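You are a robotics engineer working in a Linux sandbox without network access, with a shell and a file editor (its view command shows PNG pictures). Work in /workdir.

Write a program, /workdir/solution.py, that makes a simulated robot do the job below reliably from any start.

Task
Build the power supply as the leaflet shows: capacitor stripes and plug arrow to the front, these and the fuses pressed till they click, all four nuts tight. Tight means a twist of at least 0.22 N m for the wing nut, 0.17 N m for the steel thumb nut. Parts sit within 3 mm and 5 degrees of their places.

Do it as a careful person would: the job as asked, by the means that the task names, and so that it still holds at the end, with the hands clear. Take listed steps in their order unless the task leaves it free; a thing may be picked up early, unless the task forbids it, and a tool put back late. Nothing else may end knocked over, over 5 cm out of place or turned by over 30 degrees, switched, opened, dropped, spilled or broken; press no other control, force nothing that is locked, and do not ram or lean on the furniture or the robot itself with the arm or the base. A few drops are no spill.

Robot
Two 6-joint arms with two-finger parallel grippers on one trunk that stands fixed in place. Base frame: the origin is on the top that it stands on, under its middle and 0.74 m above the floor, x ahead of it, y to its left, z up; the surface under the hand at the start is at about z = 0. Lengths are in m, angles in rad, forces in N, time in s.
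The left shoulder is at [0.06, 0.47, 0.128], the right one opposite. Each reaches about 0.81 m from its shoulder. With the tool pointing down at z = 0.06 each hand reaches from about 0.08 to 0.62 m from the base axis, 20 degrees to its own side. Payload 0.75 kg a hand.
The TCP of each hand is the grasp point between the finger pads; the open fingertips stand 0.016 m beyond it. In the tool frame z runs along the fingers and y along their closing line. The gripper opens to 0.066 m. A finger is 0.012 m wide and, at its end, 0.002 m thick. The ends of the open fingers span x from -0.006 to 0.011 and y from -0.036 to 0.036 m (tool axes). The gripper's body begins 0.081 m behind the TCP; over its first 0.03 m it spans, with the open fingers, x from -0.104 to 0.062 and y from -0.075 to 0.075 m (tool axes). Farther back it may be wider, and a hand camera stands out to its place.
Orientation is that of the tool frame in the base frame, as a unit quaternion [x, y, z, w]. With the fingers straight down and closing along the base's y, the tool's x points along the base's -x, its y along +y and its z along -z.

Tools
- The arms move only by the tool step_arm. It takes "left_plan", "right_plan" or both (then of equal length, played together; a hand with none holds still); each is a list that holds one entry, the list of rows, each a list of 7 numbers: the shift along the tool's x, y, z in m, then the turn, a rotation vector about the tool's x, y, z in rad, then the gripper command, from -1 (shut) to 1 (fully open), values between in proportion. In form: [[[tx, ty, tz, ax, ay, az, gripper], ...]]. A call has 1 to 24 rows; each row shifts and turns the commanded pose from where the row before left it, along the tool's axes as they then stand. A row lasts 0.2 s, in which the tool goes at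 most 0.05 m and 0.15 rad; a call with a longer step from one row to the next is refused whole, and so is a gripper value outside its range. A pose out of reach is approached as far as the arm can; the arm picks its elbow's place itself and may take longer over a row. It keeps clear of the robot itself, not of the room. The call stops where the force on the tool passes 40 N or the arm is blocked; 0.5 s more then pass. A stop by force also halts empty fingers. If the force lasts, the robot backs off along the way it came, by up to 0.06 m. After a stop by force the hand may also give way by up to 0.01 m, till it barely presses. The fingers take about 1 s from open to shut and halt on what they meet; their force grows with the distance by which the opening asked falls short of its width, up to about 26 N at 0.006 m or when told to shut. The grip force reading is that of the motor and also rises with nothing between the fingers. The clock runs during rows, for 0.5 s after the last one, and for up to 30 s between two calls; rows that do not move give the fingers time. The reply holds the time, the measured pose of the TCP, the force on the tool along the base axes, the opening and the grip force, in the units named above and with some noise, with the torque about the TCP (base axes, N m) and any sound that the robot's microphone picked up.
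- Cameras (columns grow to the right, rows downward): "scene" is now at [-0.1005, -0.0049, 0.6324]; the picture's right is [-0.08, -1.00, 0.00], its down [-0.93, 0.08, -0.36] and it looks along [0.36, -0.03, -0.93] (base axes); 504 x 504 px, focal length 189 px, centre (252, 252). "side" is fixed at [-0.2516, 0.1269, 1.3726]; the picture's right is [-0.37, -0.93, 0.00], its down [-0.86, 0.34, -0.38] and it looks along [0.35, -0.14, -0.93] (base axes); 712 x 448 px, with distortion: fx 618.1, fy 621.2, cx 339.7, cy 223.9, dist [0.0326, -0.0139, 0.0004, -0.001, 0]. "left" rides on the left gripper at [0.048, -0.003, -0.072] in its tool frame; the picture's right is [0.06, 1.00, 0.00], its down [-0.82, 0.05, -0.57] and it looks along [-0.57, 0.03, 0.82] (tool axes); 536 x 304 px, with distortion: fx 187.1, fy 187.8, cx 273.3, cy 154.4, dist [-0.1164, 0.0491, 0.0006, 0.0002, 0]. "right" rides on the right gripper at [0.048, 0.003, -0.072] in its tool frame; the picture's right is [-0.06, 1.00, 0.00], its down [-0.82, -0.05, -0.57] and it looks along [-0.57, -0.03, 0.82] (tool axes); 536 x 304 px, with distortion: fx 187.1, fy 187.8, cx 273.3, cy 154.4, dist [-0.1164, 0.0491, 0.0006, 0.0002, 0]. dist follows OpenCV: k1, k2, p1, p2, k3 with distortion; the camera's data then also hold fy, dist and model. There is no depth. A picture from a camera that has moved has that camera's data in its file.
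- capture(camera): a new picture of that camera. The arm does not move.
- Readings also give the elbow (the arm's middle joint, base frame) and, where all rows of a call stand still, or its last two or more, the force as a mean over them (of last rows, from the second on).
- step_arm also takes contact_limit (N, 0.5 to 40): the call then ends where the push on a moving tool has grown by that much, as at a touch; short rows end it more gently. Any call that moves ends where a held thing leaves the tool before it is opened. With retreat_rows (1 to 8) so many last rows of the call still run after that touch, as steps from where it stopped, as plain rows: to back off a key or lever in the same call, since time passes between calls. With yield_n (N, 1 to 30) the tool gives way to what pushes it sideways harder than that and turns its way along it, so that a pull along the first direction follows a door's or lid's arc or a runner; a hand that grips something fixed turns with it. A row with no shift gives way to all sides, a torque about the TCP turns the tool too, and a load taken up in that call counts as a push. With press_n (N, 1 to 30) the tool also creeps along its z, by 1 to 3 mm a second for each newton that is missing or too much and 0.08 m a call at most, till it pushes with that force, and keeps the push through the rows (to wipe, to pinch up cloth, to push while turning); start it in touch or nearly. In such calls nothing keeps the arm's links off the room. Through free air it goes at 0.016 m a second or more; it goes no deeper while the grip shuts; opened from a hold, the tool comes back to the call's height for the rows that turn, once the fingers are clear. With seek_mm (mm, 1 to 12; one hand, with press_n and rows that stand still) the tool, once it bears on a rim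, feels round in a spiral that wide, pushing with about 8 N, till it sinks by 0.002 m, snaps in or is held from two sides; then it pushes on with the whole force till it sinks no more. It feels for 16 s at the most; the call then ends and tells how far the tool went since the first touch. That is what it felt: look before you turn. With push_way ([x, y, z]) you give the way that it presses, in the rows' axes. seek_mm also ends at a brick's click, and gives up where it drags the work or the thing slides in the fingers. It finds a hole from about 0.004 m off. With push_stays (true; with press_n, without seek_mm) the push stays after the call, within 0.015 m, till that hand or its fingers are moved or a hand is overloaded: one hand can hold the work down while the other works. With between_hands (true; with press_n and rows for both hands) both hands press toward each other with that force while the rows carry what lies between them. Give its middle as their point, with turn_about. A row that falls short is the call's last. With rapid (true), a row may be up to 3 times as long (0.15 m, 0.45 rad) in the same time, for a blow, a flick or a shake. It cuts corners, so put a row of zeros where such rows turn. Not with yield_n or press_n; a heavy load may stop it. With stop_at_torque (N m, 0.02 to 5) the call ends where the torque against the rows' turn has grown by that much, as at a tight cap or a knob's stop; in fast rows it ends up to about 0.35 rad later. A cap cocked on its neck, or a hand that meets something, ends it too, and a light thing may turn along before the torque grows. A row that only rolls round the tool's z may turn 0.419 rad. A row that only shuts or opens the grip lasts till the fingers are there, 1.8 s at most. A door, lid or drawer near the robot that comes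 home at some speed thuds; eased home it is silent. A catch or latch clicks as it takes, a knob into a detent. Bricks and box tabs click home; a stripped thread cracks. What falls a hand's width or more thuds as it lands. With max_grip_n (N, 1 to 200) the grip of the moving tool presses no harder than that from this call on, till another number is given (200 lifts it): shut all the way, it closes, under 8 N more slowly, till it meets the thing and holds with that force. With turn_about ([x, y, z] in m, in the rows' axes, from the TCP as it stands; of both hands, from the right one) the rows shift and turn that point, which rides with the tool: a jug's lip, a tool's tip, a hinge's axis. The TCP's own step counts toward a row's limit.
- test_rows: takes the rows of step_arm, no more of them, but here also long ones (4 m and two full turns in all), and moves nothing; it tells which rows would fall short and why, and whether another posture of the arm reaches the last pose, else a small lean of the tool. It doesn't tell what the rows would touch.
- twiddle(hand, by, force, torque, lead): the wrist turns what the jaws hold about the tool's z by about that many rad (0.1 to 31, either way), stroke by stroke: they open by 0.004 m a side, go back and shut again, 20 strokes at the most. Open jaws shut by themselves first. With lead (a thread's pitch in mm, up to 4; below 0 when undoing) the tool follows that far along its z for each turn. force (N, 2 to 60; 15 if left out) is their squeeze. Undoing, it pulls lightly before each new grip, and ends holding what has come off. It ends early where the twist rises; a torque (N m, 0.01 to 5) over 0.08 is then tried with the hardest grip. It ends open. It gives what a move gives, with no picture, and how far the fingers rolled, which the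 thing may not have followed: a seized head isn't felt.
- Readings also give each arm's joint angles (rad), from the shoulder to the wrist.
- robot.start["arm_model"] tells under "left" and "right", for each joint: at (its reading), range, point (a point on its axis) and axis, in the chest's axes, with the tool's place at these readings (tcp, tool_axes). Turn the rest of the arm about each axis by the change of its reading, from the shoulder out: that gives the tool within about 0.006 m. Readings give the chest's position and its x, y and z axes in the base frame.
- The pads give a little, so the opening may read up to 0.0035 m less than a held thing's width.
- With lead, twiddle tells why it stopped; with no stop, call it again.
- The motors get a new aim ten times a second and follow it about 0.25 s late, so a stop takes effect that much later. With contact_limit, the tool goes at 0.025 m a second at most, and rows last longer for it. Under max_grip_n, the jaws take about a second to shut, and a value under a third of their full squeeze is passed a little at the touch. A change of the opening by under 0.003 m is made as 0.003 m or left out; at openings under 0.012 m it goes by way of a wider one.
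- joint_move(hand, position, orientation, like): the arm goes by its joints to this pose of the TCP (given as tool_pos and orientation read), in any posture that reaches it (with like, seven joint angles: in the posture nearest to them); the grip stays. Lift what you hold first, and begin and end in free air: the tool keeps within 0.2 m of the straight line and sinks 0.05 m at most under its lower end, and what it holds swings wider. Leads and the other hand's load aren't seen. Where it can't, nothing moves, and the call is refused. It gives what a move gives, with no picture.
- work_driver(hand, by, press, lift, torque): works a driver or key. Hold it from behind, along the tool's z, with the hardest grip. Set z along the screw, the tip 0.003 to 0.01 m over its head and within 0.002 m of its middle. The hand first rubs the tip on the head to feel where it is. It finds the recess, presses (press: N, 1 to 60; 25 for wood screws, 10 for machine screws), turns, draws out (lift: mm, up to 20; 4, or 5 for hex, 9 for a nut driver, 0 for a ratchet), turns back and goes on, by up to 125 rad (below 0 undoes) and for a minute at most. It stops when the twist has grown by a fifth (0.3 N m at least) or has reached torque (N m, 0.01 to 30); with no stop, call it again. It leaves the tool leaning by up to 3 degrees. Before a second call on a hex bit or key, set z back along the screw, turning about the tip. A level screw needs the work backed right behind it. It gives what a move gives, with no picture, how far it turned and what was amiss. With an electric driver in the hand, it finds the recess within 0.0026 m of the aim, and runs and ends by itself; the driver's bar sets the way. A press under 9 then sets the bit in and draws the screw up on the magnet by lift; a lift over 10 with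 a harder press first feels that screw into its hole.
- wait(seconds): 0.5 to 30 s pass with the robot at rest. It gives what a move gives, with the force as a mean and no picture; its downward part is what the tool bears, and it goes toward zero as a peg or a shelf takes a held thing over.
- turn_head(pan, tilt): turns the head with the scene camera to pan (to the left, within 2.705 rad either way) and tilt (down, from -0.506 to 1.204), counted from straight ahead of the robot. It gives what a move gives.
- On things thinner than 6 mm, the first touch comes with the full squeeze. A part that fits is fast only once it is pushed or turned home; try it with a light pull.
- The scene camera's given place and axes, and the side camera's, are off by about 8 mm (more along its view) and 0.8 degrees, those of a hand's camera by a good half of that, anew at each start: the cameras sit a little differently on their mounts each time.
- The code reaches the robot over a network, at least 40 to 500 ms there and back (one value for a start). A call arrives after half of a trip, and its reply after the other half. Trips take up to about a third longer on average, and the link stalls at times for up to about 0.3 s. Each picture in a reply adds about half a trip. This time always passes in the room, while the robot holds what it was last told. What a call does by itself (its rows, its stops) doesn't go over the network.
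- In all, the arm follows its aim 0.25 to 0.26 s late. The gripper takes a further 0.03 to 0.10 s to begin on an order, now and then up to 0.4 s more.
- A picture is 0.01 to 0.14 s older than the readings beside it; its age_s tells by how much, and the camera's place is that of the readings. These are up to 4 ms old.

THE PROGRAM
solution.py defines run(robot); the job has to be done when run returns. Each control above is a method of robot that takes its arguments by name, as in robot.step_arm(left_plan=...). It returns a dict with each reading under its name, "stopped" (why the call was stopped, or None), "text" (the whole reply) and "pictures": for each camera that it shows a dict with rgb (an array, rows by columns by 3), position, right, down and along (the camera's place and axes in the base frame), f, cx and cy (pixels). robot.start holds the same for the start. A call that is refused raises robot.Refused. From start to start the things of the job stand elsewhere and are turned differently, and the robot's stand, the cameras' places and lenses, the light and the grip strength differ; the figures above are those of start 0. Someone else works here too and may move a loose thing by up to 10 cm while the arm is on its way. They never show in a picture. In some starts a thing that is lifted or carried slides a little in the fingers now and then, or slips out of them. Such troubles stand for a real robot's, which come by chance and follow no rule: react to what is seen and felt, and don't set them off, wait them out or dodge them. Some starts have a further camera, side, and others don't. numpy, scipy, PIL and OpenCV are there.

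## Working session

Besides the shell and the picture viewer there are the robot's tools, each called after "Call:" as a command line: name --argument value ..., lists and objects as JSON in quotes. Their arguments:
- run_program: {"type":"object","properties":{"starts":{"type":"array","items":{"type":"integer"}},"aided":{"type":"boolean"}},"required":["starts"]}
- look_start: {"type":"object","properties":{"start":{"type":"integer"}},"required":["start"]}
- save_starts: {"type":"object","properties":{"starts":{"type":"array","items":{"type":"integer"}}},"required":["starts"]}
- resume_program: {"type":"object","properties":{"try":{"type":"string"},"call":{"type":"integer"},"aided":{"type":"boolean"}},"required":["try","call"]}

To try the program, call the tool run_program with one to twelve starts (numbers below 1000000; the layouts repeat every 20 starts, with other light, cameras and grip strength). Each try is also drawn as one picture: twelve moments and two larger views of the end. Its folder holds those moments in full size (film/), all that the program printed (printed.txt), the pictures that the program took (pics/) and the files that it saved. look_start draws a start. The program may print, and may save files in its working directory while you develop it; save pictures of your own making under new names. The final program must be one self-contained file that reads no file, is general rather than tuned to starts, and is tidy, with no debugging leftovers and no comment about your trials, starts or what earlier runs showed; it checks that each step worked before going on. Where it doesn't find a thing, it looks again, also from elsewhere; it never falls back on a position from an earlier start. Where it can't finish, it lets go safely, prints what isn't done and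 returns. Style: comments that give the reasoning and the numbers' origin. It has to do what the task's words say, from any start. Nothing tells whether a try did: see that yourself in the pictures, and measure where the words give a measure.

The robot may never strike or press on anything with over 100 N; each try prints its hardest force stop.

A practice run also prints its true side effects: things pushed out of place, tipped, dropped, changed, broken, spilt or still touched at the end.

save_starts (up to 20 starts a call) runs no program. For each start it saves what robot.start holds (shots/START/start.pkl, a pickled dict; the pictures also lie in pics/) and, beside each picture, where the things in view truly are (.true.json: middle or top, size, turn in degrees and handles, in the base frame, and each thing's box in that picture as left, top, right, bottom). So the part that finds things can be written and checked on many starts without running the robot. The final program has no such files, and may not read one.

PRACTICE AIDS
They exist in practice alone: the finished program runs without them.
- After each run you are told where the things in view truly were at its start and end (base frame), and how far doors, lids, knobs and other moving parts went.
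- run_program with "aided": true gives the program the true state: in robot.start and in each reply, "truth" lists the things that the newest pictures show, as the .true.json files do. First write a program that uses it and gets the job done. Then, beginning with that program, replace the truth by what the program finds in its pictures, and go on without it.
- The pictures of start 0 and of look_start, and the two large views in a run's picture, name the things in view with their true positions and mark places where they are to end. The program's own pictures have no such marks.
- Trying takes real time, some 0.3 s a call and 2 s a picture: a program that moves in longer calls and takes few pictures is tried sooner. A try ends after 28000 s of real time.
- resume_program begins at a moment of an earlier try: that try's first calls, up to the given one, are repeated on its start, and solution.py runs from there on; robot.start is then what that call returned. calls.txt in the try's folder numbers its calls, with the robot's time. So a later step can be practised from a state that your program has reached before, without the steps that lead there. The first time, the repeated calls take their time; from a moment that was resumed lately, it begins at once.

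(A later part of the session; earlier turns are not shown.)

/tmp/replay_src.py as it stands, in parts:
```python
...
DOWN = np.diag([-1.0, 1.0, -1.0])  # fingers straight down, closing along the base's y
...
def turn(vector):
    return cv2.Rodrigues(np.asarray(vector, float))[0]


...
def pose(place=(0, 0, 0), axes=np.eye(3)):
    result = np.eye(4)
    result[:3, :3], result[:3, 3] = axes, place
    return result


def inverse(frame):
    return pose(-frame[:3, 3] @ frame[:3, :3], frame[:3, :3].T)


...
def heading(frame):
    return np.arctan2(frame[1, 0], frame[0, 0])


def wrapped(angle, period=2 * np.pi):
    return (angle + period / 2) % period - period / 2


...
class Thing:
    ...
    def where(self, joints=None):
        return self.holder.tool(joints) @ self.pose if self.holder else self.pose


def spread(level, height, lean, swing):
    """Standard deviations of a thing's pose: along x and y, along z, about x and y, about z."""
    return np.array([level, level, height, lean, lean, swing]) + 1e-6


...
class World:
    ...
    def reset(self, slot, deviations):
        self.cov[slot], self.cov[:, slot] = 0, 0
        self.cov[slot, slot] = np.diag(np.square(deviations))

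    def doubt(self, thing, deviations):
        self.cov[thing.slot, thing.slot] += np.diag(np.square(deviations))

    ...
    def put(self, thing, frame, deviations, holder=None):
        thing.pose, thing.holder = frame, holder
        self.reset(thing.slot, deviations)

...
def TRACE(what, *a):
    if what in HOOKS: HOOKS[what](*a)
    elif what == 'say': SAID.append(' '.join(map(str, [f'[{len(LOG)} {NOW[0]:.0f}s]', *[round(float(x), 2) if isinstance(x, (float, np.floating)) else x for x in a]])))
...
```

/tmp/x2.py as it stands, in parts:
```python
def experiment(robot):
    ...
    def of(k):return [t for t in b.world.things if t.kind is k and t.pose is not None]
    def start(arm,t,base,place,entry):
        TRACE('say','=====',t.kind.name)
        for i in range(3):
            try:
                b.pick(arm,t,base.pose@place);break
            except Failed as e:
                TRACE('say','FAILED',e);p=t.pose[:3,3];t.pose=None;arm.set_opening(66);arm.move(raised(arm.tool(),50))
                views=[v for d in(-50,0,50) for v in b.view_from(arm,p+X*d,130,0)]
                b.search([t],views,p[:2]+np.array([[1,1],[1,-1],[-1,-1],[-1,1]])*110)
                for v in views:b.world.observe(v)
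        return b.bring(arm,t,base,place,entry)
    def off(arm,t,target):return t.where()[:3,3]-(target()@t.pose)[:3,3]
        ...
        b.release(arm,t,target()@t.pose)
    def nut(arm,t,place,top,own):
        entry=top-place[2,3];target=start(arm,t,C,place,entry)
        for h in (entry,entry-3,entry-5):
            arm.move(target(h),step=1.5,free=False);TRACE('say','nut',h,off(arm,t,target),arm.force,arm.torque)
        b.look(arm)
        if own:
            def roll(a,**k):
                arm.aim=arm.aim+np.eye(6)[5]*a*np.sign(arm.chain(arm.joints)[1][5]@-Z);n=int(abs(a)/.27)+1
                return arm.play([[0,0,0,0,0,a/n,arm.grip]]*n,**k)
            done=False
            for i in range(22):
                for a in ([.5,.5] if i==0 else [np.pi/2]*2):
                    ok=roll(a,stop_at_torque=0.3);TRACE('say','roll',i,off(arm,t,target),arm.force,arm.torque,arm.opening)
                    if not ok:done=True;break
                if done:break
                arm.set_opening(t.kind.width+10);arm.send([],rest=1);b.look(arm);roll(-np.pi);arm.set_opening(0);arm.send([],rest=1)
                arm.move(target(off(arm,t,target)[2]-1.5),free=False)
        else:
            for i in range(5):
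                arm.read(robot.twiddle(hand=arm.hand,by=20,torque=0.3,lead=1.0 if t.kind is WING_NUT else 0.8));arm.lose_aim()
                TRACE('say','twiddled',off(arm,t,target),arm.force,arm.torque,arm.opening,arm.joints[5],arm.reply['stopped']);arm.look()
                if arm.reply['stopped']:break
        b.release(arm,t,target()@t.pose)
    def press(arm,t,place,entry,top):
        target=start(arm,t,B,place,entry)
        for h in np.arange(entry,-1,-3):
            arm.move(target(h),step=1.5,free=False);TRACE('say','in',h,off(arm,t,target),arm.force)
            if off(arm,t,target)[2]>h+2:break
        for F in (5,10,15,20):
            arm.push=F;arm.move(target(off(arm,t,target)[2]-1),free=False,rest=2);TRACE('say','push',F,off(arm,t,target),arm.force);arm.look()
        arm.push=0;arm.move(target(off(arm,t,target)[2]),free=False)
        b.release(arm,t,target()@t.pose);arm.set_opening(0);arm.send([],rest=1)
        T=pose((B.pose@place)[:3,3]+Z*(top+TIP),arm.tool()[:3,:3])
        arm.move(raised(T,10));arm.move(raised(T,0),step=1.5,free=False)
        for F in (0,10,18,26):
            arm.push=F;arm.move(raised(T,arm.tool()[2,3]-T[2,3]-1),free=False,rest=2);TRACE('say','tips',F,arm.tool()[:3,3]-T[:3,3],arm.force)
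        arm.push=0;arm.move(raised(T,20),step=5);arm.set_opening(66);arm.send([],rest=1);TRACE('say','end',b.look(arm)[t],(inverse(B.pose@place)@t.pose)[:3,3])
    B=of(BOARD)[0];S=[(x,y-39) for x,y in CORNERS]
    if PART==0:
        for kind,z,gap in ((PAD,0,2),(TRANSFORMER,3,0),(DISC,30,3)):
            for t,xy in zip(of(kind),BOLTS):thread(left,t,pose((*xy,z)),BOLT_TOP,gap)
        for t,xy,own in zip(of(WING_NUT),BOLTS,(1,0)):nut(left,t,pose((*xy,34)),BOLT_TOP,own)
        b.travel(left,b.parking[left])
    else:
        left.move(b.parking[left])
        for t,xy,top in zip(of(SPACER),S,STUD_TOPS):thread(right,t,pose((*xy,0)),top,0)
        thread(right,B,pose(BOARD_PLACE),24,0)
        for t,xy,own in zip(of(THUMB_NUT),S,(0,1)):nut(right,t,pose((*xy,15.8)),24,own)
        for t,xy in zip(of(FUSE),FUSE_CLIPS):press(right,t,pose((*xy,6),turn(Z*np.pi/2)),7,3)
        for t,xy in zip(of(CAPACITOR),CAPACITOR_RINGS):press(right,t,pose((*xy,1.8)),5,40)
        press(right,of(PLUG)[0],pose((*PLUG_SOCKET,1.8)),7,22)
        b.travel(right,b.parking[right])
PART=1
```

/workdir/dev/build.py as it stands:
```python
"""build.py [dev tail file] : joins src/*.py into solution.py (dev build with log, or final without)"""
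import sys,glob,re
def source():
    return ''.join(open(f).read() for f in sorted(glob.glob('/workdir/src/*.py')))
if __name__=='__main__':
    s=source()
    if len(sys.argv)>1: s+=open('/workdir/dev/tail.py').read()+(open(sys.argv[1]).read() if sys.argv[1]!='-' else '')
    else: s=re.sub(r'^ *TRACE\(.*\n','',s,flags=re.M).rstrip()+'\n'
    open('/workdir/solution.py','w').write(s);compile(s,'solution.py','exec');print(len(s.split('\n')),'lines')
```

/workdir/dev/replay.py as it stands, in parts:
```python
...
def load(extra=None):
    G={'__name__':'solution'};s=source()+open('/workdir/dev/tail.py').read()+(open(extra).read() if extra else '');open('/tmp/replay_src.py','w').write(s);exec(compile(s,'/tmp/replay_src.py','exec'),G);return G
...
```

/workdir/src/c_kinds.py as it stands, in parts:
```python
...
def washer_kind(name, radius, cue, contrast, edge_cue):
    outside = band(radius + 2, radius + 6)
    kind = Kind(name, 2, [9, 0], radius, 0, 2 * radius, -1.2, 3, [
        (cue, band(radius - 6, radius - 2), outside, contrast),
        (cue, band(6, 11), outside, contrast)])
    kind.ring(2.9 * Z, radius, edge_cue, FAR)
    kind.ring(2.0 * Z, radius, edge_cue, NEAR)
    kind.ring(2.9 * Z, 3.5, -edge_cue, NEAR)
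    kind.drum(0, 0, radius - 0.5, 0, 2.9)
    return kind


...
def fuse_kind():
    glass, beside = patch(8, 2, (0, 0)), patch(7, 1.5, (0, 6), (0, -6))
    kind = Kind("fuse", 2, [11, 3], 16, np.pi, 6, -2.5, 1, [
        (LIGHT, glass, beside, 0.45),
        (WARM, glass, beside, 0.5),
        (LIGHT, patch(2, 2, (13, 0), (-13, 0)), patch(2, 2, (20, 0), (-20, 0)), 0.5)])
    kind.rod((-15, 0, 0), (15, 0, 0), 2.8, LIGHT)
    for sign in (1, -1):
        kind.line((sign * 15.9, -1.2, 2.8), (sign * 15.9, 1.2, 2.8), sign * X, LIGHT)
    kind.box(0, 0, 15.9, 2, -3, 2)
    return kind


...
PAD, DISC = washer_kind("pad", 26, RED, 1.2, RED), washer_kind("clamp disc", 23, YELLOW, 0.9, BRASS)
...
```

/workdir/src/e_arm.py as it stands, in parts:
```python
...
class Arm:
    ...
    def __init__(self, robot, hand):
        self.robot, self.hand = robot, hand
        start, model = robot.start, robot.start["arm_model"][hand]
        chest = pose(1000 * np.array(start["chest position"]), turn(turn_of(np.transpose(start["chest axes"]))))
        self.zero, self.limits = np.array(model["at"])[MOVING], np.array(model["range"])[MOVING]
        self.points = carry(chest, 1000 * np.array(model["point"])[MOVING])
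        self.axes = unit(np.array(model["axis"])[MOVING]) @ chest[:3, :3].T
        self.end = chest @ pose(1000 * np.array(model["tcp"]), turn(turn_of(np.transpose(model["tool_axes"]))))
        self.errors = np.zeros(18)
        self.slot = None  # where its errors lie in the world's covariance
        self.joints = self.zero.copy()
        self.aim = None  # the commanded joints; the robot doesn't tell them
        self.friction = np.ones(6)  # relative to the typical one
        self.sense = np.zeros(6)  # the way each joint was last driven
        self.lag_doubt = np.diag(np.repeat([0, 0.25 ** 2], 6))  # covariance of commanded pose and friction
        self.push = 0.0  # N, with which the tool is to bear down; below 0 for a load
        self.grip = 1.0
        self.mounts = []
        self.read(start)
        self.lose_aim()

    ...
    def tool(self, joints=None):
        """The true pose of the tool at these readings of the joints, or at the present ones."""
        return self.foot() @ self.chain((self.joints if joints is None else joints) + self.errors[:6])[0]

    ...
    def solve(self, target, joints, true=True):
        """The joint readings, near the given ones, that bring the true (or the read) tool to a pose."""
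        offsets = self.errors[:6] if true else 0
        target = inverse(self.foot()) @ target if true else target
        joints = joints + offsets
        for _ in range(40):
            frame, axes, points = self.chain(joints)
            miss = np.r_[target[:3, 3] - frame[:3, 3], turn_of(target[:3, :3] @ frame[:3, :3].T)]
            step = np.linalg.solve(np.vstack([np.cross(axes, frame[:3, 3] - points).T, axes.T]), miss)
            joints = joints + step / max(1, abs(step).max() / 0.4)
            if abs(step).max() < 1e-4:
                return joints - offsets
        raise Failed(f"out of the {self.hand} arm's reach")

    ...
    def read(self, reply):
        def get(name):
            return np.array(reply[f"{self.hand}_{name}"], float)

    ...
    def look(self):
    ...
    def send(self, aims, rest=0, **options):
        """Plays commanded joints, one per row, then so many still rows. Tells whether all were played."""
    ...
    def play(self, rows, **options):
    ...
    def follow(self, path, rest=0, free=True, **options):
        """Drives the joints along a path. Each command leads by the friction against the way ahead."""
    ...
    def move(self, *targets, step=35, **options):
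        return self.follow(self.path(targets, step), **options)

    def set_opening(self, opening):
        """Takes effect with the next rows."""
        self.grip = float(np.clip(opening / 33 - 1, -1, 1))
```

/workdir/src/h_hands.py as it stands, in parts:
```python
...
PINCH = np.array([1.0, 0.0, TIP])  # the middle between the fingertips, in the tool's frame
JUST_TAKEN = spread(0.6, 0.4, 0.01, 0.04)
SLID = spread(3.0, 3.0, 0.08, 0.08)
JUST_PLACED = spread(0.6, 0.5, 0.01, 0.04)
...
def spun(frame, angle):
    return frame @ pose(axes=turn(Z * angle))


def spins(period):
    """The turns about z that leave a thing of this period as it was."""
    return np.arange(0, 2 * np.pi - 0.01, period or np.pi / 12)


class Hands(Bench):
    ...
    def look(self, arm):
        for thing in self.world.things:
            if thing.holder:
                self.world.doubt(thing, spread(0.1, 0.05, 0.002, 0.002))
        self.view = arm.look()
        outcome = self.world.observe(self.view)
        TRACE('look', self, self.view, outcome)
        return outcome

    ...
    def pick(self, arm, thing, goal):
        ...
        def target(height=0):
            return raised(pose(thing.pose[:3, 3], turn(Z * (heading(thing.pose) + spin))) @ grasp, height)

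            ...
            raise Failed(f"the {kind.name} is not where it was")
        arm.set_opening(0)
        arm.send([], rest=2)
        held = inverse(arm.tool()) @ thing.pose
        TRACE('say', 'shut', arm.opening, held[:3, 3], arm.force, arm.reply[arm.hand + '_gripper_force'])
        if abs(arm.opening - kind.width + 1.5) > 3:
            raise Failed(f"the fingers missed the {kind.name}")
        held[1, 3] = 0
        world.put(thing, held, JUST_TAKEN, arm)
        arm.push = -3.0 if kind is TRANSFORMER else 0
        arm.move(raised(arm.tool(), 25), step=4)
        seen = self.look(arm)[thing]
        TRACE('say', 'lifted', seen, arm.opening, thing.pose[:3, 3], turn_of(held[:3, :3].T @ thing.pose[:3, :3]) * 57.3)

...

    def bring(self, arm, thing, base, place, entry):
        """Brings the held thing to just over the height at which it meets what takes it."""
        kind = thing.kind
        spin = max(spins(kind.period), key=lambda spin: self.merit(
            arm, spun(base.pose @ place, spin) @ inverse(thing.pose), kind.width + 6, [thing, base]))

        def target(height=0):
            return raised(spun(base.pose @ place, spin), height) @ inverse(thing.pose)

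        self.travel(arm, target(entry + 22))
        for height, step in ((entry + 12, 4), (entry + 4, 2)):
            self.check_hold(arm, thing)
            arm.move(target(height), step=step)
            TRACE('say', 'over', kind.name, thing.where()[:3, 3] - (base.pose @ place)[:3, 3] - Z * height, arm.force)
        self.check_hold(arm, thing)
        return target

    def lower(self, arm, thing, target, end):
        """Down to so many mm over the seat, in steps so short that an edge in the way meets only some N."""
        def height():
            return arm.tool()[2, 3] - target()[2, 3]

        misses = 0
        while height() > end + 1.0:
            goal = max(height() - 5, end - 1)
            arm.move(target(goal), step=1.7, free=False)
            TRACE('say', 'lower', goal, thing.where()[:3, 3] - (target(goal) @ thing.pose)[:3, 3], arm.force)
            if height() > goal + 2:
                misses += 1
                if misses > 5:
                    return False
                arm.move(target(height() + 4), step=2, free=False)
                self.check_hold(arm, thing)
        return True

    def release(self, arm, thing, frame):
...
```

View /tmp/o.png

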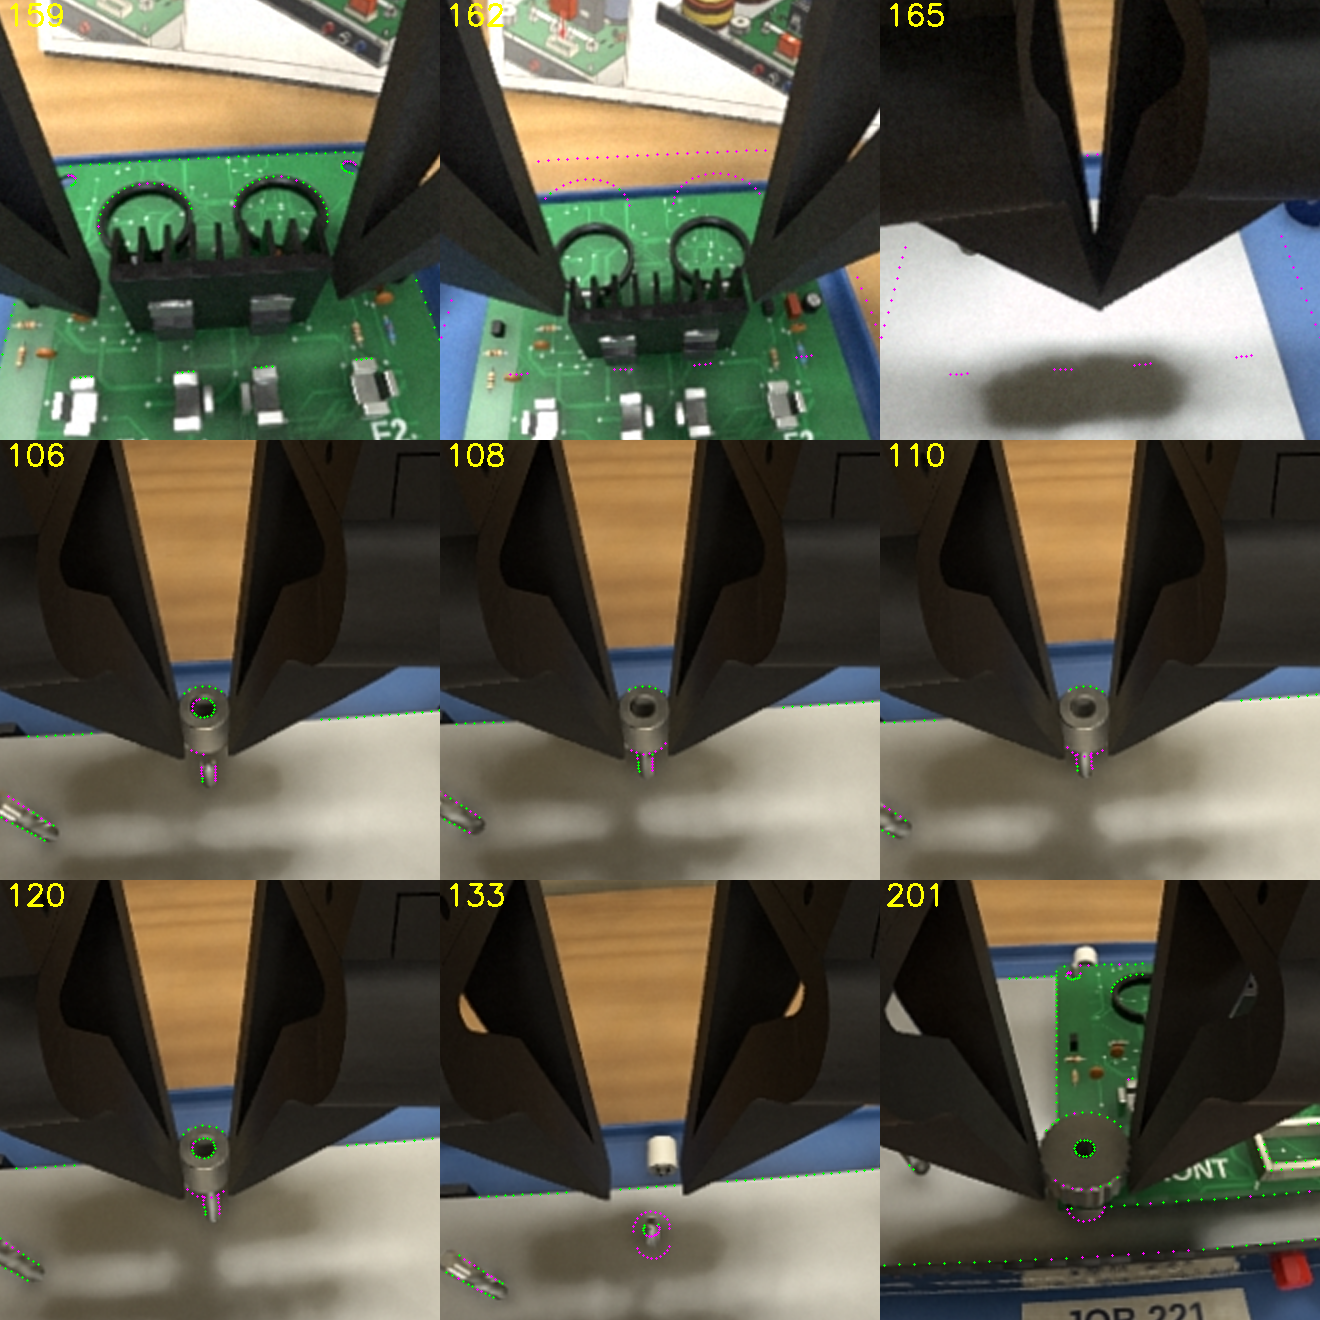

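```bash
cd /workdir && cat > dev/calls.py <<'E'
import sys,pickle
s,L=pickle.load(open(f'/workdir/runs/{sys.argv[1]}/log.pkl','rb'))
for i in range(int(sys.argv[2]),min(len(L),int(sys.argv[3]))+1):
    n,k,o=L[i-1]
    if n=='capture':continue
    h='left' if 'left_plan' in k or k.get('hand')=='left' else 'right'
    print(i,n[:4],len(k.get(h+'_plan',[[]])[0]),o['time_s'],*[o[h+'_'+x] for x in('tool_pos','contact_force','torque','grip_width','gripper_force')],o['stopped'] or '')
E
python3 dev/calls.py 012_start2 158 164; python3 dev/calls.py 012_start3 163 169;python3 dev/calls.py 012_start3 227 237
```

```text
158 step 5 220.6 [0.3082, -0.3324, 0.0447] [0.7, 1.0, 2.1] [-0.11, 0.09, 0.03] 0.0615 0.1 
160 step 2 222.4 [0.3079, -0.3325, 0.0433] [0.6, 0.1, 3.0] [0.21, 0.06, -0.02] 0.0473 29.9 
161 step 8 224.5 [0.3075, -0.3318, 0.0678] [1.0, 0.0, -2.4] [0.09, -0.11, -0.03] 0.0479 0.1 
163 step 2 225.3 [0.3075, -0.3319, 0.0696] [0.4, 0.4, -3.4] [0.03, -0.13, -0.02] 0.0 22.5 stopped in row 1 (right hand): the held thing left the tool; the commanded pose is now the measured one
164 step 13 228.5 [0.268, -0.0622, 0.0859] [-1.2, -4.9, -0.7] [0.14, -0.05, 0.0] 0.0 22.5 
163 step 5 275.9 [0.3079, -0.3282, 0.043] [0.6, -1.1, 2.2] [-0.09, 0.09, 0.0] 0.062 0.0 
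165 step 2 278.3 [0.3083, -0.3283, 0.0428] [-0.7, -0.3, 9.0] [-0.34, 0.19, -0.02] 0.0472 32.5 
166 step 8 280.7 [0.3081, -0.3281, 0.0667] [-0.2, 0.0, -4.2] [0.13, -0.11, -0.02] 0.0472 33.6 
168 step 2 282.6 [0.308, -0.3283, 0.0845] [0.9, -0.5, -4.2] [0.1, -0.12, 0.01] 0.0472 32.3 
169 step 13 286.0 [0.2642, -0.0506, 0.0862] [-2.1, -3.9, -1.3] [0.1, -0.05, 0.02] 0.0472 32.5 
227 step 1 518.9 [0.3171, -0.104, 0.0513] [-0.4, -2.4, 9.1] [-0.17, 0.11, 0.03] 0.0228 33.0 
229 step 2 520.7 [0.3172, -0.1038, 0.0512] [0.3, -1.1, 11.7] [-0.24, 0.21, 0.05] 0.0228 32.6 
230 step 2 521.9 [0.3173, -0.1036, 0.0511] [-1.3, -2.4, 2.4] [-0.28, 0.26, 0.02] 0.0228 32.9 
231 step 1 523.5 [0.3173, -0.1036, 0.0511] [0.4, -1.3, 0.2] [0.0, -0.05, 0.02] 0.0337 0.0 
233 step 12 527.1 [0.317, -0.1042, 0.0484] [-2.1, -2.6, -0.4] [0.12, -0.06, -0.02] 0.0337 0.1 
234 step 1 528.3 [0.3173, -0.1041, 0.0485] [-0.4, -1.2, -0.1] [0.1, 0.01, -0.06] 0.0228 32.5 
235 step 16 532.4 [0.3179, -0.1043, 0.048] [0.4, -2.0, 0.2] [-0.11, -0.11, 0.04] 0.0228 33.1 
236 step 6 534.3 [0.3176, -0.1046, 0.0479] [-1.5, -1.8, -0.1] [-0.1, 0.05, 0.06] 0.0228 32.2 
237 step 6 535.7 [0.3177, -0.1045, 0.0479] [-0.9, -1.1, -1.3] [-0.15, -0.13, 0.02] 0.0228 32.8 
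```

```bash
cd /workdir
python3 - <<'E'
s=open('src/e_arm.py').read()
s=s.replace("    def set_opening(",'''    def roll(self, angle, pace=0.4, rest=0, **options):
        """Turns the last joint alone, above 0 clockwise from above. Tells whether it went all the way."""
        count = int(abs(angle) / pace) + 1
        self.aim[5] += self.clockwise * angle
        return self.play([[0, 0, 0, 0, 0, step, self.grip] for step in [angle / count] * count + [0] * rest], **options)

    def set_opening(''')
s=s.replace("        self.errors = np.zeros(18)\n","        self.clockwise = np.sign(self.axes[5] @ self.end[:3, 2])  # the way of the last joint that tightens a nut\n        self.errors = np.zeros(18)\n")
open('src/e_arm.py','w').write(s)
s=open('src/c_kinds.py').read()
s=s.replace("2 * radius, -1.2, 3","2 * radius, -4, 3").replace("np.pi, 6, -2.5, 1","np.pi, 6, -3, 1")
open('src/c_kinds.py','w').write(s)
s=open('src/h_hands.py').read()
s=s.replace("JUST_TAKEN = spread(0.6, 0.4, 0.01, 0.04)\nSLID = spread(3.0, 3.0, 0.08, 0.08)","JUST_TAKEN = spread(0.5, 0.1, 0.005, 0.04)\nHELD = spread(0.03, 0.15, 0.003, 0.003)\nSLID = spread(0.15, 4.0, 0.05, 0.01)")
s=s.replace("self.world.doubt(thing, spread(0.1, 0.05, 0.002, 0.002))","self.world.doubt(thing, HELD)")
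s=s.replace("        world.put(thing, held, JUST_TAKEN, arm)\n","""        world.put(thing, held, JUST_TAKEN, arm)
        seen = self.look(arm)[thing]
        TRACE('say', 'taken', seen, thing.pose[:3, 3])
        world.reset(thing.slot, HELD)
""")
s=s.replace("height() - 5, end - 1), step","height() - 4, end - 1), step").replace("max(height() - 5, end - 1)","max(height() - 4, end - 1)")
s=s.replace("    def bring(self, arm, thing, base, place, entry):","    def bring(self, arm, thing, base, place, entry, wound=False):")
s=s.replace("""[thing, base]))
""","""[thing, base]))
        if wound:
            def roll(spin):
                roll = arm.clockwise * wrapped(arm.solve(spun(base.pose @ place, spin) @ inverse(thing.pose), arm.joints)[5])
                return roll if roll > -2.85 else 9
            spin = min(spins(0), key=roll)
""")
open('src/h_hands.py','w').write(s)
s=open('/tmp/x2.py').read()
a=s.index("    def nut(");b=s.index("    def press(")
s=s[:a]+'''    def nut(arm,t,place,top,hard):
        entry=top-place[2,3];target=start(arm,t,C,place,entry,True)
        for h in (entry,entry-3,entry-5):
            arm.move(target(h),step=1.5,free=False);TRACE('say','nut',h,off(arm,t,target),arm.force,arm.torque)
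        b.look(arm)
        for i in range(22):
            ok=arm.roll(2.0-arm.clockwise*arm.joints[5],stop_at_torque=0.12);TRACE('say','roll',i,arm.joints[5],(arm.tool()-target0)[:3,3] if i else off(arm,t,target),arm.force,arm.torque[2],arm.opening)
            if i==0:target0=target()
            if not ok:break
            arm.set_opening(t.kind.width+10);arm.follow([arm.joints],free=False)
            if i==0:b.world.put(t,t.where(),spread(.3,1,0,0.05))
            else:t.pose=spun(t.pose,-np.pi);b.world.doubt(t,spread(0,1,0,.05))
            arm.roll(-(t.kind.period or 4.7));arm.move(pose((*(C.pose@place)[:2,3],target0[2,3]+2),turn(Z*(heading(arm.tool())+np.pi))@DOWN))
            TRACE('say','   seen',b.look(arm)[t],(inverse(C.pose@place)@t.pose)[:3,3],wrapped(heading(t.pose)-heading(arm.tool()),np.pi))
            arm.set_opening(0);arm.send([],rest=1)
        for i in range(14):
            arm.roll(0.06,rest=2);TRACE('say','tight',arm.joints[5],arm.torque[2],arm.opening)
            if abs(arm.torque[2])>(2 if hard else .35):break
        arm.look();print(arm.reply['text'][-500:])
        b.release(arm,t,t.pose)
'''+s[b:]
s=s.replace("def start(arm,t,base,place,entry):","def start(arm,t,base,place,entry,w=False):").replace("return b.bring(arm,t,base,place,entry)","raise Failed")
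s=s.replace("b.pick(arm,t,base.pose@place);break","b.pick(arm,t,base.pose@place);return b.bring(arm,t,base,place,entry,w)").replace("p=t.pose[:3,3];t.pose=None;","t.pose=None;t.holder=None;arm.push=0;").replace("        for i in range(3):\n            try:","        for i in range(3):\n            p=t.pose[:3,3]\n            try:")
s=s.replace("    if PART==0:","    if PART!=1:").replace("    else:\n        left.move","    if PART:\n        left.move").replace("PART=1\n","PART=2\n").replace("(PAD,0,2),","(PAD,0,5),").replace("(DISC,30,3)","(DISC,30,4)").replace(";print(arm.reply['text'][-500:])","")
open('/tmp/x2.py','w').write(s)
E
python3 dev/build.py /tmp/x2.py
```

```text
1281 lines
```

Call:
run_program --starts '[2,3,5]' --aided true

```text
start 2: the program ran to its end; ended at 296 s after 241 calls; force stops 0; side effects: none; picture: runs/013_start2/film.png
truly, at the start (base frame, m): red rubber pad middle [0.327, 0.235, 0.016], turned -90.0 degrees; ring transformer middle [0.203, 0.24, 0.019], turned -90.0 degrees; clamp disc middle [0.32, 0.323, 0.016], turned -90.0 degrees; red rubber pad middle [0.327, 0.153, 0.016], turned -90.0 degrees; ring transformer middle [0.203, 0.153, 0.019], turned -90.0 degrees; clamp disc middle [0.21, 0.323, 0.016], turned -90.0 degrees; white spacer middle [0.28, -0.175, 0.012], turned -90.0 degrees; white spacer middle [0.235, -0.175, 0.012], turned -90.0 degrees; white spacer middle [0.28, -0.223, 0.012], turned -90.0 degrees; white spacer middle [0.235, -0.223, 0.012], turned -90.0 degrees; regulator board middle [0.307, -0.33, 0.031], turned -90.0 degrees; wing nut middle [0.268, 0.277, 0.014], turned -78.0 degrees; wing nut middle [0.268, 0.195, 0.014], turned -103.0 degrees; steel thumb nut middle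 [0.185, -0.173, 0.012], turned -90.0 degrees; steel thumb nut middle [0.185, -0.227, 0.012], turned -90.0 degrees; blue capacitor middle [0.337, -0.173, 0.025], turned -55.0 degrees
truly, at the end (base frame, m): red rubber pad middle [0.23, 0.056, 0.016], turned -90.0 degrees; ring transformer middle [0.303, 0.056, 0.031], turned -88.0 degrees; clamp disc middle [0.229, 0.056, 0.047], turned -90.0 degrees; red rubber pad middle [0.303, 0.057, 0.016], turned -90.0 degrees; ring transformer middle [0.228, 0.057, 0.031], turned -90.0 degrees; clamp disc middle [0.21, 0.323, 0.016], turned -90.0 degrees; white spacer middle [0.28, -0.175, 0.012], turned -90.0 degrees; white spacer middle [0.235, -0.175, 0.012], turned -90.0 degrees; white spacer middle [0.28, -0.223, 0.012], turned -90.0 degrees; white spacer middle [0.235, -0.223, 0.012], turned -90.0 degrees; regulator board middle [0.307, -0.33, 0.031], turned -90.0 degrees; wing nut middle [0.268, 0.277, 0.014], turned -78.0 degrees; wing nut middle [0.268, 0.195, 0.014], turned -103.0 degrees; steel thumb nut middle [0.185, -0.173, 0.012], turned -90.0 degrees; steel thumb nut middle [0.185, -0.227, 0.012], turned -90.0 degrees; blue capacitor middle [0.337, -0.173, 0.025], turned -55.0 degrees
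)
                                    ~~~~~~^^^^^^^^^^^^^^^^^^^^^^^^^^^^^^^^^^^
  File "solution.py", line 1228, in thread
    target=start(arm,t,C,place,top-place[2,3])
  File "solution.py", line 1217, in start
    p=t.pose[:3,3]
      ~~~~~~^^^^^^
TypeError: 'NoneType' object is not subscriptable

end 241 296.1 35

start 3: the program ran to its end; ended at 1511 s after 1010 calls; force stops 0; side effects: none; picture: runs/013_start3/film.png
truly, at the start (base frame, m): red rubber pad middle [0.327, 0.235, 0.016], turned -90.0 degrees; ring transformer middle [0.203, 0.24, 0.019], turned -90.0 degrees; clamp disc middle [0.32, 0.323, 0.016], turned -90.0 degrees; red rubber pad middle [0.327, 0.153, 0.016], turned -90.0 degrees; ring transformer middle [0.203, 0.153, 0.019], turned -90.0 degrees; clamp disc middle [0.21, 0.323, 0.016], turned -90.0 degrees; white spacer middle [0.28, -0.175, 0.012], turned -90.0 degrees; white spacer middle [0.235, -0.175, 0.012], turned -90.0 degrees; white spacer middle [0.28, -0.223, 0.012], turned -90.0 degrees; white spacer middle [0.235, -0.223, 0.012], turned -90.0 degrees; regulator board middle [0.307, -0.33, 0.031], turned -90.0 degrees; wing nut middle [0.268, 0.277, 0.014], turned -78.0 degrees; wing nut middle [0.268, 0.195, 0.014], turned -103.0 degrees; steel thumb nut middle [0.185, -0.173, 0.012], turned -90.0 degrees; steel thumb nut middle [0.185, -0.227, 0.012], turned -90.0 degrees; blue capacitor middle [0.337, -0.173, 0.025], turned -55.0 degrees
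truly, at the end (base frame, m): red rubber pad middle [0.228, 0.057, 0.016], turned -89.0 degrees; ring transformer middle [0.302, 0.057, 0.031], turned -90.0 degrees; clamp disc middle [0.303, 0.057, 0.046], turned -88.0 degrees; red rubber pad middle [0.302, 0.057, 0.016], turned -90.0 degrees; ring transformer middle [0.229, 0.057, 0.031], turned -90.0 degrees; clamp disc middle [0.228, 0.057, 0.046], turned -76.0 degrees; white spacer middle [0.213, -0.001, 0.021], turned -105.0 degrees; white spacer middle [0.32, -0.107, 0.021], turned -90.0 degrees; white spacer middle [0.213, -0.108, 0.021], turned -90.0 degrees; white spacer middle [0.319, -0.001, 0.021], turned -105.0 degrees; regulator board middle [0.267, -0.054, 0.044], turned -90.0 degrees; wing nut middle [0.303, 0.057, 0.056], turned 32.0 degrees; wing nut middle [0.229, 0.057, 0.056], turned 32.0 degrees; steel thumb nut middle [0.319, -0.107, 0.037], turned 100.0 degrees; steel thumb nut middle [0.213, -0.001, 0.037], turned 120.0 degrees; blue capacitor middle [0.297, -0.076, 0.05], turned -90.0 degrees
end 1010 1510.7 66

start 5: the program ran to its end; ended at 1292 s after 902 calls; force stops 0; side effects: none; picture: runs/013_start5/film.png
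truly, at the start (base frame, m): red rubber pad middle [0.327, 0.235, 0.016], turned -90.0 degrees; ring transformer middle [0.203, 0.24, 0.019], turned -90.0 degrees; clamp disc middle [0.32, 0.323, 0.016], turned -90.0 degrees; red rubber pad middle [0.327, 0.153, 0.016], turned -90.0 degrees; ring transformer middle [0.203, 0.153, 0.019], turned -90.0 degrees; clamp disc middle [0.21, 0.323, 0.016], turned -90.0 degrees; white spacer middle [0.28, -0.175, 0.012], turned -90.0 degrees; white spacer middle [0.235, -0.175, 0.012], turned -90.0 degrees; white spacer middle [0.28, -0.223, 0.012], turned -90.0 degrees; white spacer middle [0.235, -0.223, 0.012], turned -90.0 degrees; regulator board middle [0.307, -0.33, 0.031], turned -90.0 degrees; wing nut middle [0.268, 0.277, 0.014], turned -78.0 degrees; wing nut middle [0.268, 0.195, 0.014], turned -103.0 degrees; steel thumb nut middle [0.185, -0.173, 0.012], turned -90.0 degrees; steel thumb nut middle [0.185, -0.227, 0.012], turned -90.0 degrees; blue capacitor middle [0.337, -0.173, 0.025], turned -55.0 degrees
truly, at the end (base frame, m): red rubber pad middle [0.229, 0.058, 0.016], turned -89.0 degrees; ring transformer middle [0.229, 0.057, 0.031], turned -89.0 degrees; clamp disc middle [0.229, 0.056, 0.046], turned -88.0 degrees; red rubber pad middle [0.302, 0.058, 0.016], turned -95.0 degrees; ring transformer middle [0.302, 0.057, 0.031], turned -97.0 degrees; clamp disc middle [0.303, 0.058, 0.047], turned -53.0 degrees; white spacer middle [0.319, -0.001, 0.021], turned -74.0 degrees; white spacer middle [0.214, -0.108, 0.021], turned -88.0 degrees; white spacer middle [0.32, -0.106, 0.021], turned -89.0 degrees; white spacer middle [0.213, -0.001, 0.021], turned -119.0 degrees; regulator board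 middle [0.267, -0.054, 0.044], turned -90.0 degrees; wing nut middle [0.303, 0.057, 0.062], turned -94.0 degrees; wing nut middle [0.229, 0.057, 0.056], turned 30.0 degrees; steel thumb nut middle [0.32, -0.107, 0.037], turned 120.0 degrees; steel thumb nut middle [0.213, -0.001, 0.037], turned 118.0 degrees; blue capacitor middle [0.297, -0.076, 0.05], turned -90.0 degrees
end 902 1292.3 63
```

```bash
cd /workdir; f() { grep '^\[' runs/$1/said.txt | sed 's/^\[\([0-9]*\) [0-9]*s\]/\1/' | tr -s ' '; }; f 013_start3 | awk '/== wing/{n++} n==1' | grep -v 'down\|over\|hold' | cut -c1-130 | awk '!/roll|seen/ || ++k%5<2' ; f 013_start3 | awk '/== wing/{n++} /== spacer/{n=9} n==2' | grep 'tight\|>>' | cut -c1-130; f 013_start3 | awk '/== thumb/{n++} /== fuse/{n=9} n==2' | grep 'tight\|>>\|roll' | cut -c1-130
```

```text
255 ===== wing nut
262 shut 32.3 [-0.04 -0.52 18.98] [ 0.5 -0.12 1.98] 32.8
263 taken True [-0.07 -0.15 18.96]
265 lifted True 32.3 [-0.06 -0.16 18.97] [-0.05 0.26 -0.84]
273 nut 6.7 [0.5 0.34 5.79] [0.3 0.8 2.5] [ 0.06 -0.06 0.04]
274 nut 3.7 [0.51 0.32 5.79] [ 0.2 -0.5 7.5] [0.17 0.01 0.01]
275 nut 1.7 [0.5 0.32 5.7 ] [-1.9 4.2 16. ] [ 0.14 0.2 -0.01]
277 roll 0 -1.99 [0.22 0.19 5.1 ] [-1.7 2.1 8.2] 0.06 32.3
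289 roll 2 -1.99 [-0.09 0.27 1.25] [-2.7 5.6 0.5] 0.01 31.0
293 seen True [0.38 0.01 3.85] 0.01
305 seen False [0.38 0.03 3.85] 0.01
307 roll 5 -1.99 [-0.05 0.62 1.94] [ 1. -3.3 -2. ] 0.03 31.7
319 roll 7 -1.99 [-0.43 0.78 2.57] [ 1.3 -1.7 -1.9] 0.02 32.3
323 seen False [0.39 0.04 3.84] 0.02
335 seen False [0.39 0.05 3.85] 0.02
337 roll 10 -1.99 [-0.8 0.6 1.35] [-1.7 6.8 0.1] 0.06 32.3
343 >> stopped in row 6 (left hand): the torque grew by the amount asked; the commanded pose is now the measured one
344 tight -0.54 0.24 32.3
345 tight -0.6 0.24 32.3
346 tight -0.65 0.28 32.3
347 tight -0.71 0.33 32.3
348 tight -0.77 0.37 32.3
349 tight -0.83 0.37 32.3
350 tight -0.9 0.27 32.3
351 tight -0.98 0.07 31.4
352 tight -1.03 0.17 31.7
353 tight -1.1 0.11 31.0
354 tight -1.17 -0.02 30.4
355 tight -1.23 -0.02 12.5
356 tight -1.29 0.06 12.5
357 tight -1.35 0.06 12.5
361 released False [0. 0. 0.]
449 >> stopped in row 7 (left hand): the torque grew by the amount asked; the commanded pose is now the measured one
450 tight -0.78 0.21 32.3
451 tight -0.84 0.24 32.3
452 tight -0.89 0.31 32.3
453 tight -0.94 0.3 32.3
454 tight -1.02 0.15 31.4
455 tight -1.12 -0.15 4.3
456 tight -1.17 -0.18 3.6
457 tight -1.23 -0.17 2.6
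458 tight -1.29 -0.13 2.6
459 tight -1.35 -0.07 2.6
460 tight -1.4 -0.05 2.3
461 tight -1.46 0.04 2.3
462 tight -1.52 0.01 2.3
463 tight -1.57 0.06 2.3
731 roll 0 1.99 [ 0.02 -0.62 3.74] [-2.4 -5. 6.2] 0.05 22.8
737 roll 1 1.99 [0.25 0.22 0.09] [-1.7 -1.2 0.3] 0.05 21.8
743 roll 2 1.99 [0.18 0.38 2.57] [ 3.4 3.8 -2.6] 0.02 22.8
749 roll 3 1.98 [-0.11 0.11 1.59] [ 1.5 2.7 -0.8] 0.04 21.8
755 roll 4 1.99 [-0.21 0.49 2.3 ] [ 2.3 3.2 -0.3] 0.0 22.8
761 roll 5 1.99 [0.14 0.32 2.48] [ 0.6 -1.3 -0.2] 0.01 22.1
767 roll 6 1.99 [0.01 0.02 2. ] [ 1.2 0.6 -0.3] 0.0 22.8
773 roll 7 1.98 [-0.36 0.71 1.94] [ 0.7 1.1 -0.7] 0.09 22.1
779 >> stopped in row 3 (right hand): the torque grew by the amount asked; the commanded pose is now the measured one
779 roll 8 -2.26 [ 2.05 -0.29 2.39] [1.1 1.4 1.1] -0.28 21.8
780 tight -2.26 0.2 21.8
781 tight -2.2 0.29 21.8
782 tight -2.14 0.26 21.8
783 tight -2.09 0.28 21.8
784 tight -2.03 0.32 21.8
785 tight -1.97 0.31 22.1
786 tight -1.9 0.33 22.1
787 tight -1.83 0.09 21.8
788 tight -1.75 0.04 21.5
789 tight -1.7 0.08 21.1
790 tight -1.65 0.16 20.5
791 tight -1.6 0.23 20.5
792 tight -1.54 0.24 19.8
793 tight -1.49 0.36 19.8
```

```bash
cd /workdir && f() { grep '^\[' runs/$1/said.txt | sed 's/^\[\([0-9]*\) [0-9]*s\]/\1/' | tr -s ' '; }; f 013_start3 | awk '/== fuse/{n++} n>=1' | grep -v 'down\|over\|hold True\|lifted True\|shut' | cut -c1-110; for s in 2 3 5; do f 013_start$s | grep 'FAIL\|slid\|False' | grep -v released | cut -c1-110; done
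```

```text
797 ===== fuse
806 taken True [ 1.34 0.17 12.34]
812 hold (False, 'slid') 5.0 [ 1.34 0.16 12.34] [-0. 0. 0.]
817 in 7 [-0.38 -0.63 6.8 ] [-0.7 -0.6 3.5]
818 in 4 [-0.42 -0.55 6.23] [-1.6 -3.8 5.4]
819 push 5 [-0.33 -0.36 5.97] [-1.63 -3.56 6.98]
821 push 10 [-0.34 -0.11 4.14] [ 0.25 -0.61 11.21]
823 push 15 [-0.34 -0.1 3.98] [ 0.77 1.98 17.03]
825 >> heard: snap
825 push 20 [-0.3 -0.39 1.82] [-1.47 -3.37 19.62]
830 released True [0.29 0.03 0.13]
834 tips 0 [-0.23 -0.07 3.18] [-0.34 -1.12 7.34]
835 tips 10 [-0.24 -0.2 3.19] [ 0.96 3.03 11.31]
836 tips 18 [-0.2 -0.09 3.07] [ 0.55 2.57 22.06]
837 tips 26 [-0.3 -0.08 3.07] [ 0.82 2.7 31.74]
840 end True [ 0.21 -0.06 0.29]
840 ===== fuse
849 taken True [ 0.77 -0.45 11.87]
854 hold (True, 'slid') 5.0 [ 0.74 -0.4 19.69] [ 0.2 5.43 -0.01]
856 hold (True, 'slid') 5.0 [ 0.6 -0.24 18.24] [ 0.95 6.52 -0.87]
859 in 7 [ 0.31 -0.73 6.89] [ 2.5 4.4 -1.4]
860 in 4 [ 0.23 -0.62 4.28] [0.5 1. 1.2]
861 in 1 [-0.22 -0.15 2.81] [ 0. -0.2 3.7]
862 push 5 [-0.02 0.17 1.31] [0.97 2.23 8.85]
864 push 10 [-0.06 0.2 0.9 ] [-0.38 0.82 10.84]
866 push 15 [ 0.24 0.42 -1.57] [ 1.76 4.69 11.75]
868 push 20 [ 0.22 0.45 -1.58] [ 4.37 9.91 12.5 ]
873 released True [0.32 0.08 0.18]
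877 tips 0 [ 0.4 -0.64 5.97] [-1.92 -4.64 3.6 ]
878 tips 10 [ 0.28 -0.48 5.78] [-1.56 -4.51 13.47]
879 tips 18 [ 0.17 -0.46 5.74] [ 1.76 3.28 22.8 ]
880 tips 26 [ 0.17 -0.49 5.69] [ 0.22 0.31 24.86]
883 end False [0.35 0.07 0.2 ]
883 ===== capacitor
893 taken True [ 0.93 0.18 39.16]
903 in 5 [ 0.32 -0.65 5.49] [0.2 0.9 0.6]
904 in 2 [ 0.9 -0.86 0.81] [ 0.1 -0.2 1.4]
905 push 5 [ 0.58 -0.24 0.22] [ 0.29 -1.37 11.32]
907 push 10 [ 0.51 -0.2 0.23] [ 0.47 -0.76 13.56]
909 push 15 [ 0.71 0.01 -0. ] [ 1.49 2.65 19.14]
911 >> heard: snap
911 push 20 [ 0.89 0.15 -0.9 ] [ 0.94 0.12 19.14]
916 released True [-0.07 -0.12 0.05]
920 tips 0 [0.4 0.08 0.41] [3.33 5.67 0.29]
921 tips 10 [ 0.31 -0.49 0.37] [2.03 4.38 6.19]
922 tips 18 [ 0.3 -0.41 0.28] [-0.92 -1.77 18.38]
923 tips 26 [ 0.33 -0.35 0.21] [-1.14 -1.91 24.37]
926 end True [-0.17 -0.12 0.02]
926 ===== capacitor
934 taken True [ 0.45 -0. 38.55]
944 in 5 [-0.43 -0.25 4.45] [-0.6 -0.7 0.5]
945 in 2 [ 0.69 -0.46 2.26] [-0.2 0.4 1.5]
946 push 5 [ 1.07 -0.1 0.74] [-2.3 -3.88 5.08]
948 push 10 [ 0.81 -0.53 0.71] [3.61 6.1 6.69]
950 >> heard: snap
950 push 15 [ 1.07 0.08 -0.36] [ 0.85 0.48 15.57]
952 push 20 [ 1.07 0.2 -0.35] [ 0.05 -0.47 20.8 ]
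957 released True [ 0.18 -0.09 0.01]
961 tips 0 [ 0.4 -0.14 0.54] [-0.39 -0.62 2.38]
962 tips 10 [ 0.32 -0.17 0.52] [ 1.51 2.53 12.37]
963 tips 18 [ 0.32 -0.17 0.43] [-0.12 -0.09 20.42]
964 tips 26 [ 0.42 -0.16 0.33] [-0.31 -0.61 27.04]
967 end True [ 0.21 -0.11 -0.04]
967 ===== plug
975 taken True [ 1.02 -0.02 24.27]
984 hold (True, 'slid') 22.8 [ 1.05 0.01 27.95] [ 0.48 -0.21 -0.06]
985 in 7 [-0.7 -0.03 7.51] [-1. -4.1 0. ]
986 in 4 [0.7 0.03 4.62] [0.2 0. 2.1]
987 in 1 [ 0.62 -0.03 3. ] [-0.7 -0.3 3.7]
988 push 5 [ 0.7 -0.42 1.6 ] [1.18 1.81 6.74]
990 push 10 [ 0.53 -0.23 0.61] [-0.66 -2.45 10.95]
992 push 15 [ 0.51 -0.11 -0.26] [ 0.42 -1.04 17.1 ]
994 push 20 [ 0.44 0.01 -2.24] [ 2.08 4.62 19.03]
999 released True [0.47 0. 0.24]
1003 tips 0 [-0.28 -0.15 1.6 ] [-0.1 0.2 7.09]
1004 tips 10 [-0.46 0.22 1.42] [-0.08 0.33 15.49]
1005 >> heard: snap
1005 tips 18 [-0.76 -0.32 0.17] [-0.89 -1.97 18.04]
1006 tips 26 [-0.15 -0.25 0.07] [ 0.55 1.33 31.31]
1009 end True [ 0.27 -0.11 0.17]
156 hold (True, 'slid') 57.5 [ 1.54 0.01 24.8 ] [-0.13 -0.04 -0. ]
234 FAILED the clamp disc is not where it was
299 seen False [0.38 0.02 3.85] 0.02
305 seen False [0.38 0.03 3.85] 0.01
311 seen False [0.38 0.03 3.85] 0.02
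317 seen False [0.38 0.04 3.85] 0.03
323 seen False [0.39 0.04 3.84] 0.02
329 seen False [0.39 0.05 3.84] 0.02
335 seen False [0.39 0.05 3.85] 0.02
341 seen False [0.39 0.05 3.85] 0.02
374 hold (False, 'slid') 32.3 [-0.87 -0.13 19.56] [-0. -0. 0.]
378 hold (False, 'slid') 32.3 [-0.82 -0.08 19.72] [-0.01 0. -0. ]
387 seen False [-0.28 0.69 1.26] -0.01
393 seen False [-0.29 0.69 1.26] -0.01
399 seen False [-0.29 0.69 1.26] -0.01
405 seen False [-0.29 0.69 1.26] -0.01
411 seen False [-0.29 0.69 1.26] -0.0
417 seen False [-0.29 0.68 1.26] -0.01
423 seen False [-0.29 0.68 1.26] -0.0
429 seen False [-0.3 0.68 1.26] -0.0
435 seen False [-0.3 0.68 1.26] -0.0
441 seen False [-0.3 0.68 1.26] 0.0
513 hold (False, 'slid') 11.9 [ 1.53 0.08 17.04] [-0. -0. 0.]
631 hold (False, 'slid') 22.8 [ 0.04 0.12 18.14] [ 0. 0. -0.]
644 seen False [0.14 0.09 2.71] -1.56
650 seen False [0.14 0.09 2.71] -1.53
656 seen False [0.14 0.09 2.71] -1.54
662 seen False [0.15 0.09 2.71] -1.55
668 seen False [0.15 0.09 2.71] -1.55
674 seen False [0.15 0.09 2.71] -1.55
680 seen False [0.15 0.09 2.71] -1.55
686 seen False [0.15 0.09 2.71] -1.55
812 hold (False, 'slid') 5.0 [ 1.34 0.16 12.34] [-0. 0. 0.]
854 hold (True, 'slid') 5.0 [ 0.74 -0.4 19.69] [ 0.2 5.43 -0.01]
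856 hold (True, 'slid') 5.0 [ 0.6 -0.24 18.24] [ 0.95 6.52 -0.87]
883 end False [0.35 0.07 0.2 ]
984 hold (True, 'slid') 22.8 [ 1.05 0.01 27.95] [ 0.48 -0.21 -0.06]
147 lifted False 57.3 [ 1.26 -0.03 22.77] [ 0.04 -0.12 0. ]
150 hold (False, 'slid') 57.3 [ 1.26 -0.03 22.77] [0. 0. 0.]
152 hold (True, 'slid') 57.3 [ 1.48 0.06 39.67] [ 0.2 -0.08 -0. ]
230 hold (True, 'slid') 32.6 [-1.34 0.13 18.63] [-0.03 0.61 -0.34]
241 seen False [ 0.13 -0.24 -0.56] 0.01
247 seen False [ 0.13 -0.23 -0.56] -0.0
271 seen False [0.2 0.13 3.27] -0.16
283 seen False [0.19 0.15 1.88] -0.22
289 seen False [0.2 0.16 1.88] -0.21
295 seen False [0.21 0.17 1.87] -0.21
301 seen False [0.22 0.17 1.87] -0.2
337 hold (True, 'slid') 30.7 [-1.3 -0.23 16.73] [-0.95 -0.46 0.13]
339 hold (True, 'slid') 30.7 [-1.26 -0.05 10.28] [ 3.16 -0.3 -0.3 ]
377 hold (True, 'slid') 11.8 [ 1.72 -0.15 17.94] [-1.83 -1.08 0. ]
407 hold (True, 'slid') 11.8 [ 0.34 -0.12 17.2 ] [-0.46 0.73 -0. ]
436 hold (False, 'slid') 11.8 [ 0.89 -0.04 17.9 ] [-0. -0. -0.]
470 hold (None, 'slid') 11.8 [ 1.51 0.08 17.41] [-0. 0. 0.]
523 hold (False, 'slid') 22.9 [ 0.4 0.05 17.98] [ 0.01 0.01 -0. ]
525 hold (False, 'slid') 22.9 [ 0.4 0.05 17.97] [-0. 0.01 -0. ]
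534 seen False [-0.04 -0.69 3.58] -1.56
540 seen False [-0.04 -0.69 3.58] -1.54
546 seen False [-0.04 -0.7 3.58] -1.55
552 seen False [-0.04 -0.7 3.58] -1.56
558 seen False [-0.04 -0.7 3.58] -1.55
564 seen False [-0.04 -0.7 3.58] -1.56
570 seen False [-0.04 -0.71 3.58] -1.56
576 seen False [-0.03 -0.71 3.58] -1.57
702 hold (True, 'slid') 5.2 [ 1.42 0.42 19.13] [ 0.13 1.08 -0.11]
704 hold (True, 'slid') 5.2 [ 1.42 0.36 20.64] [ 0.18 3.66 -0.64]
```

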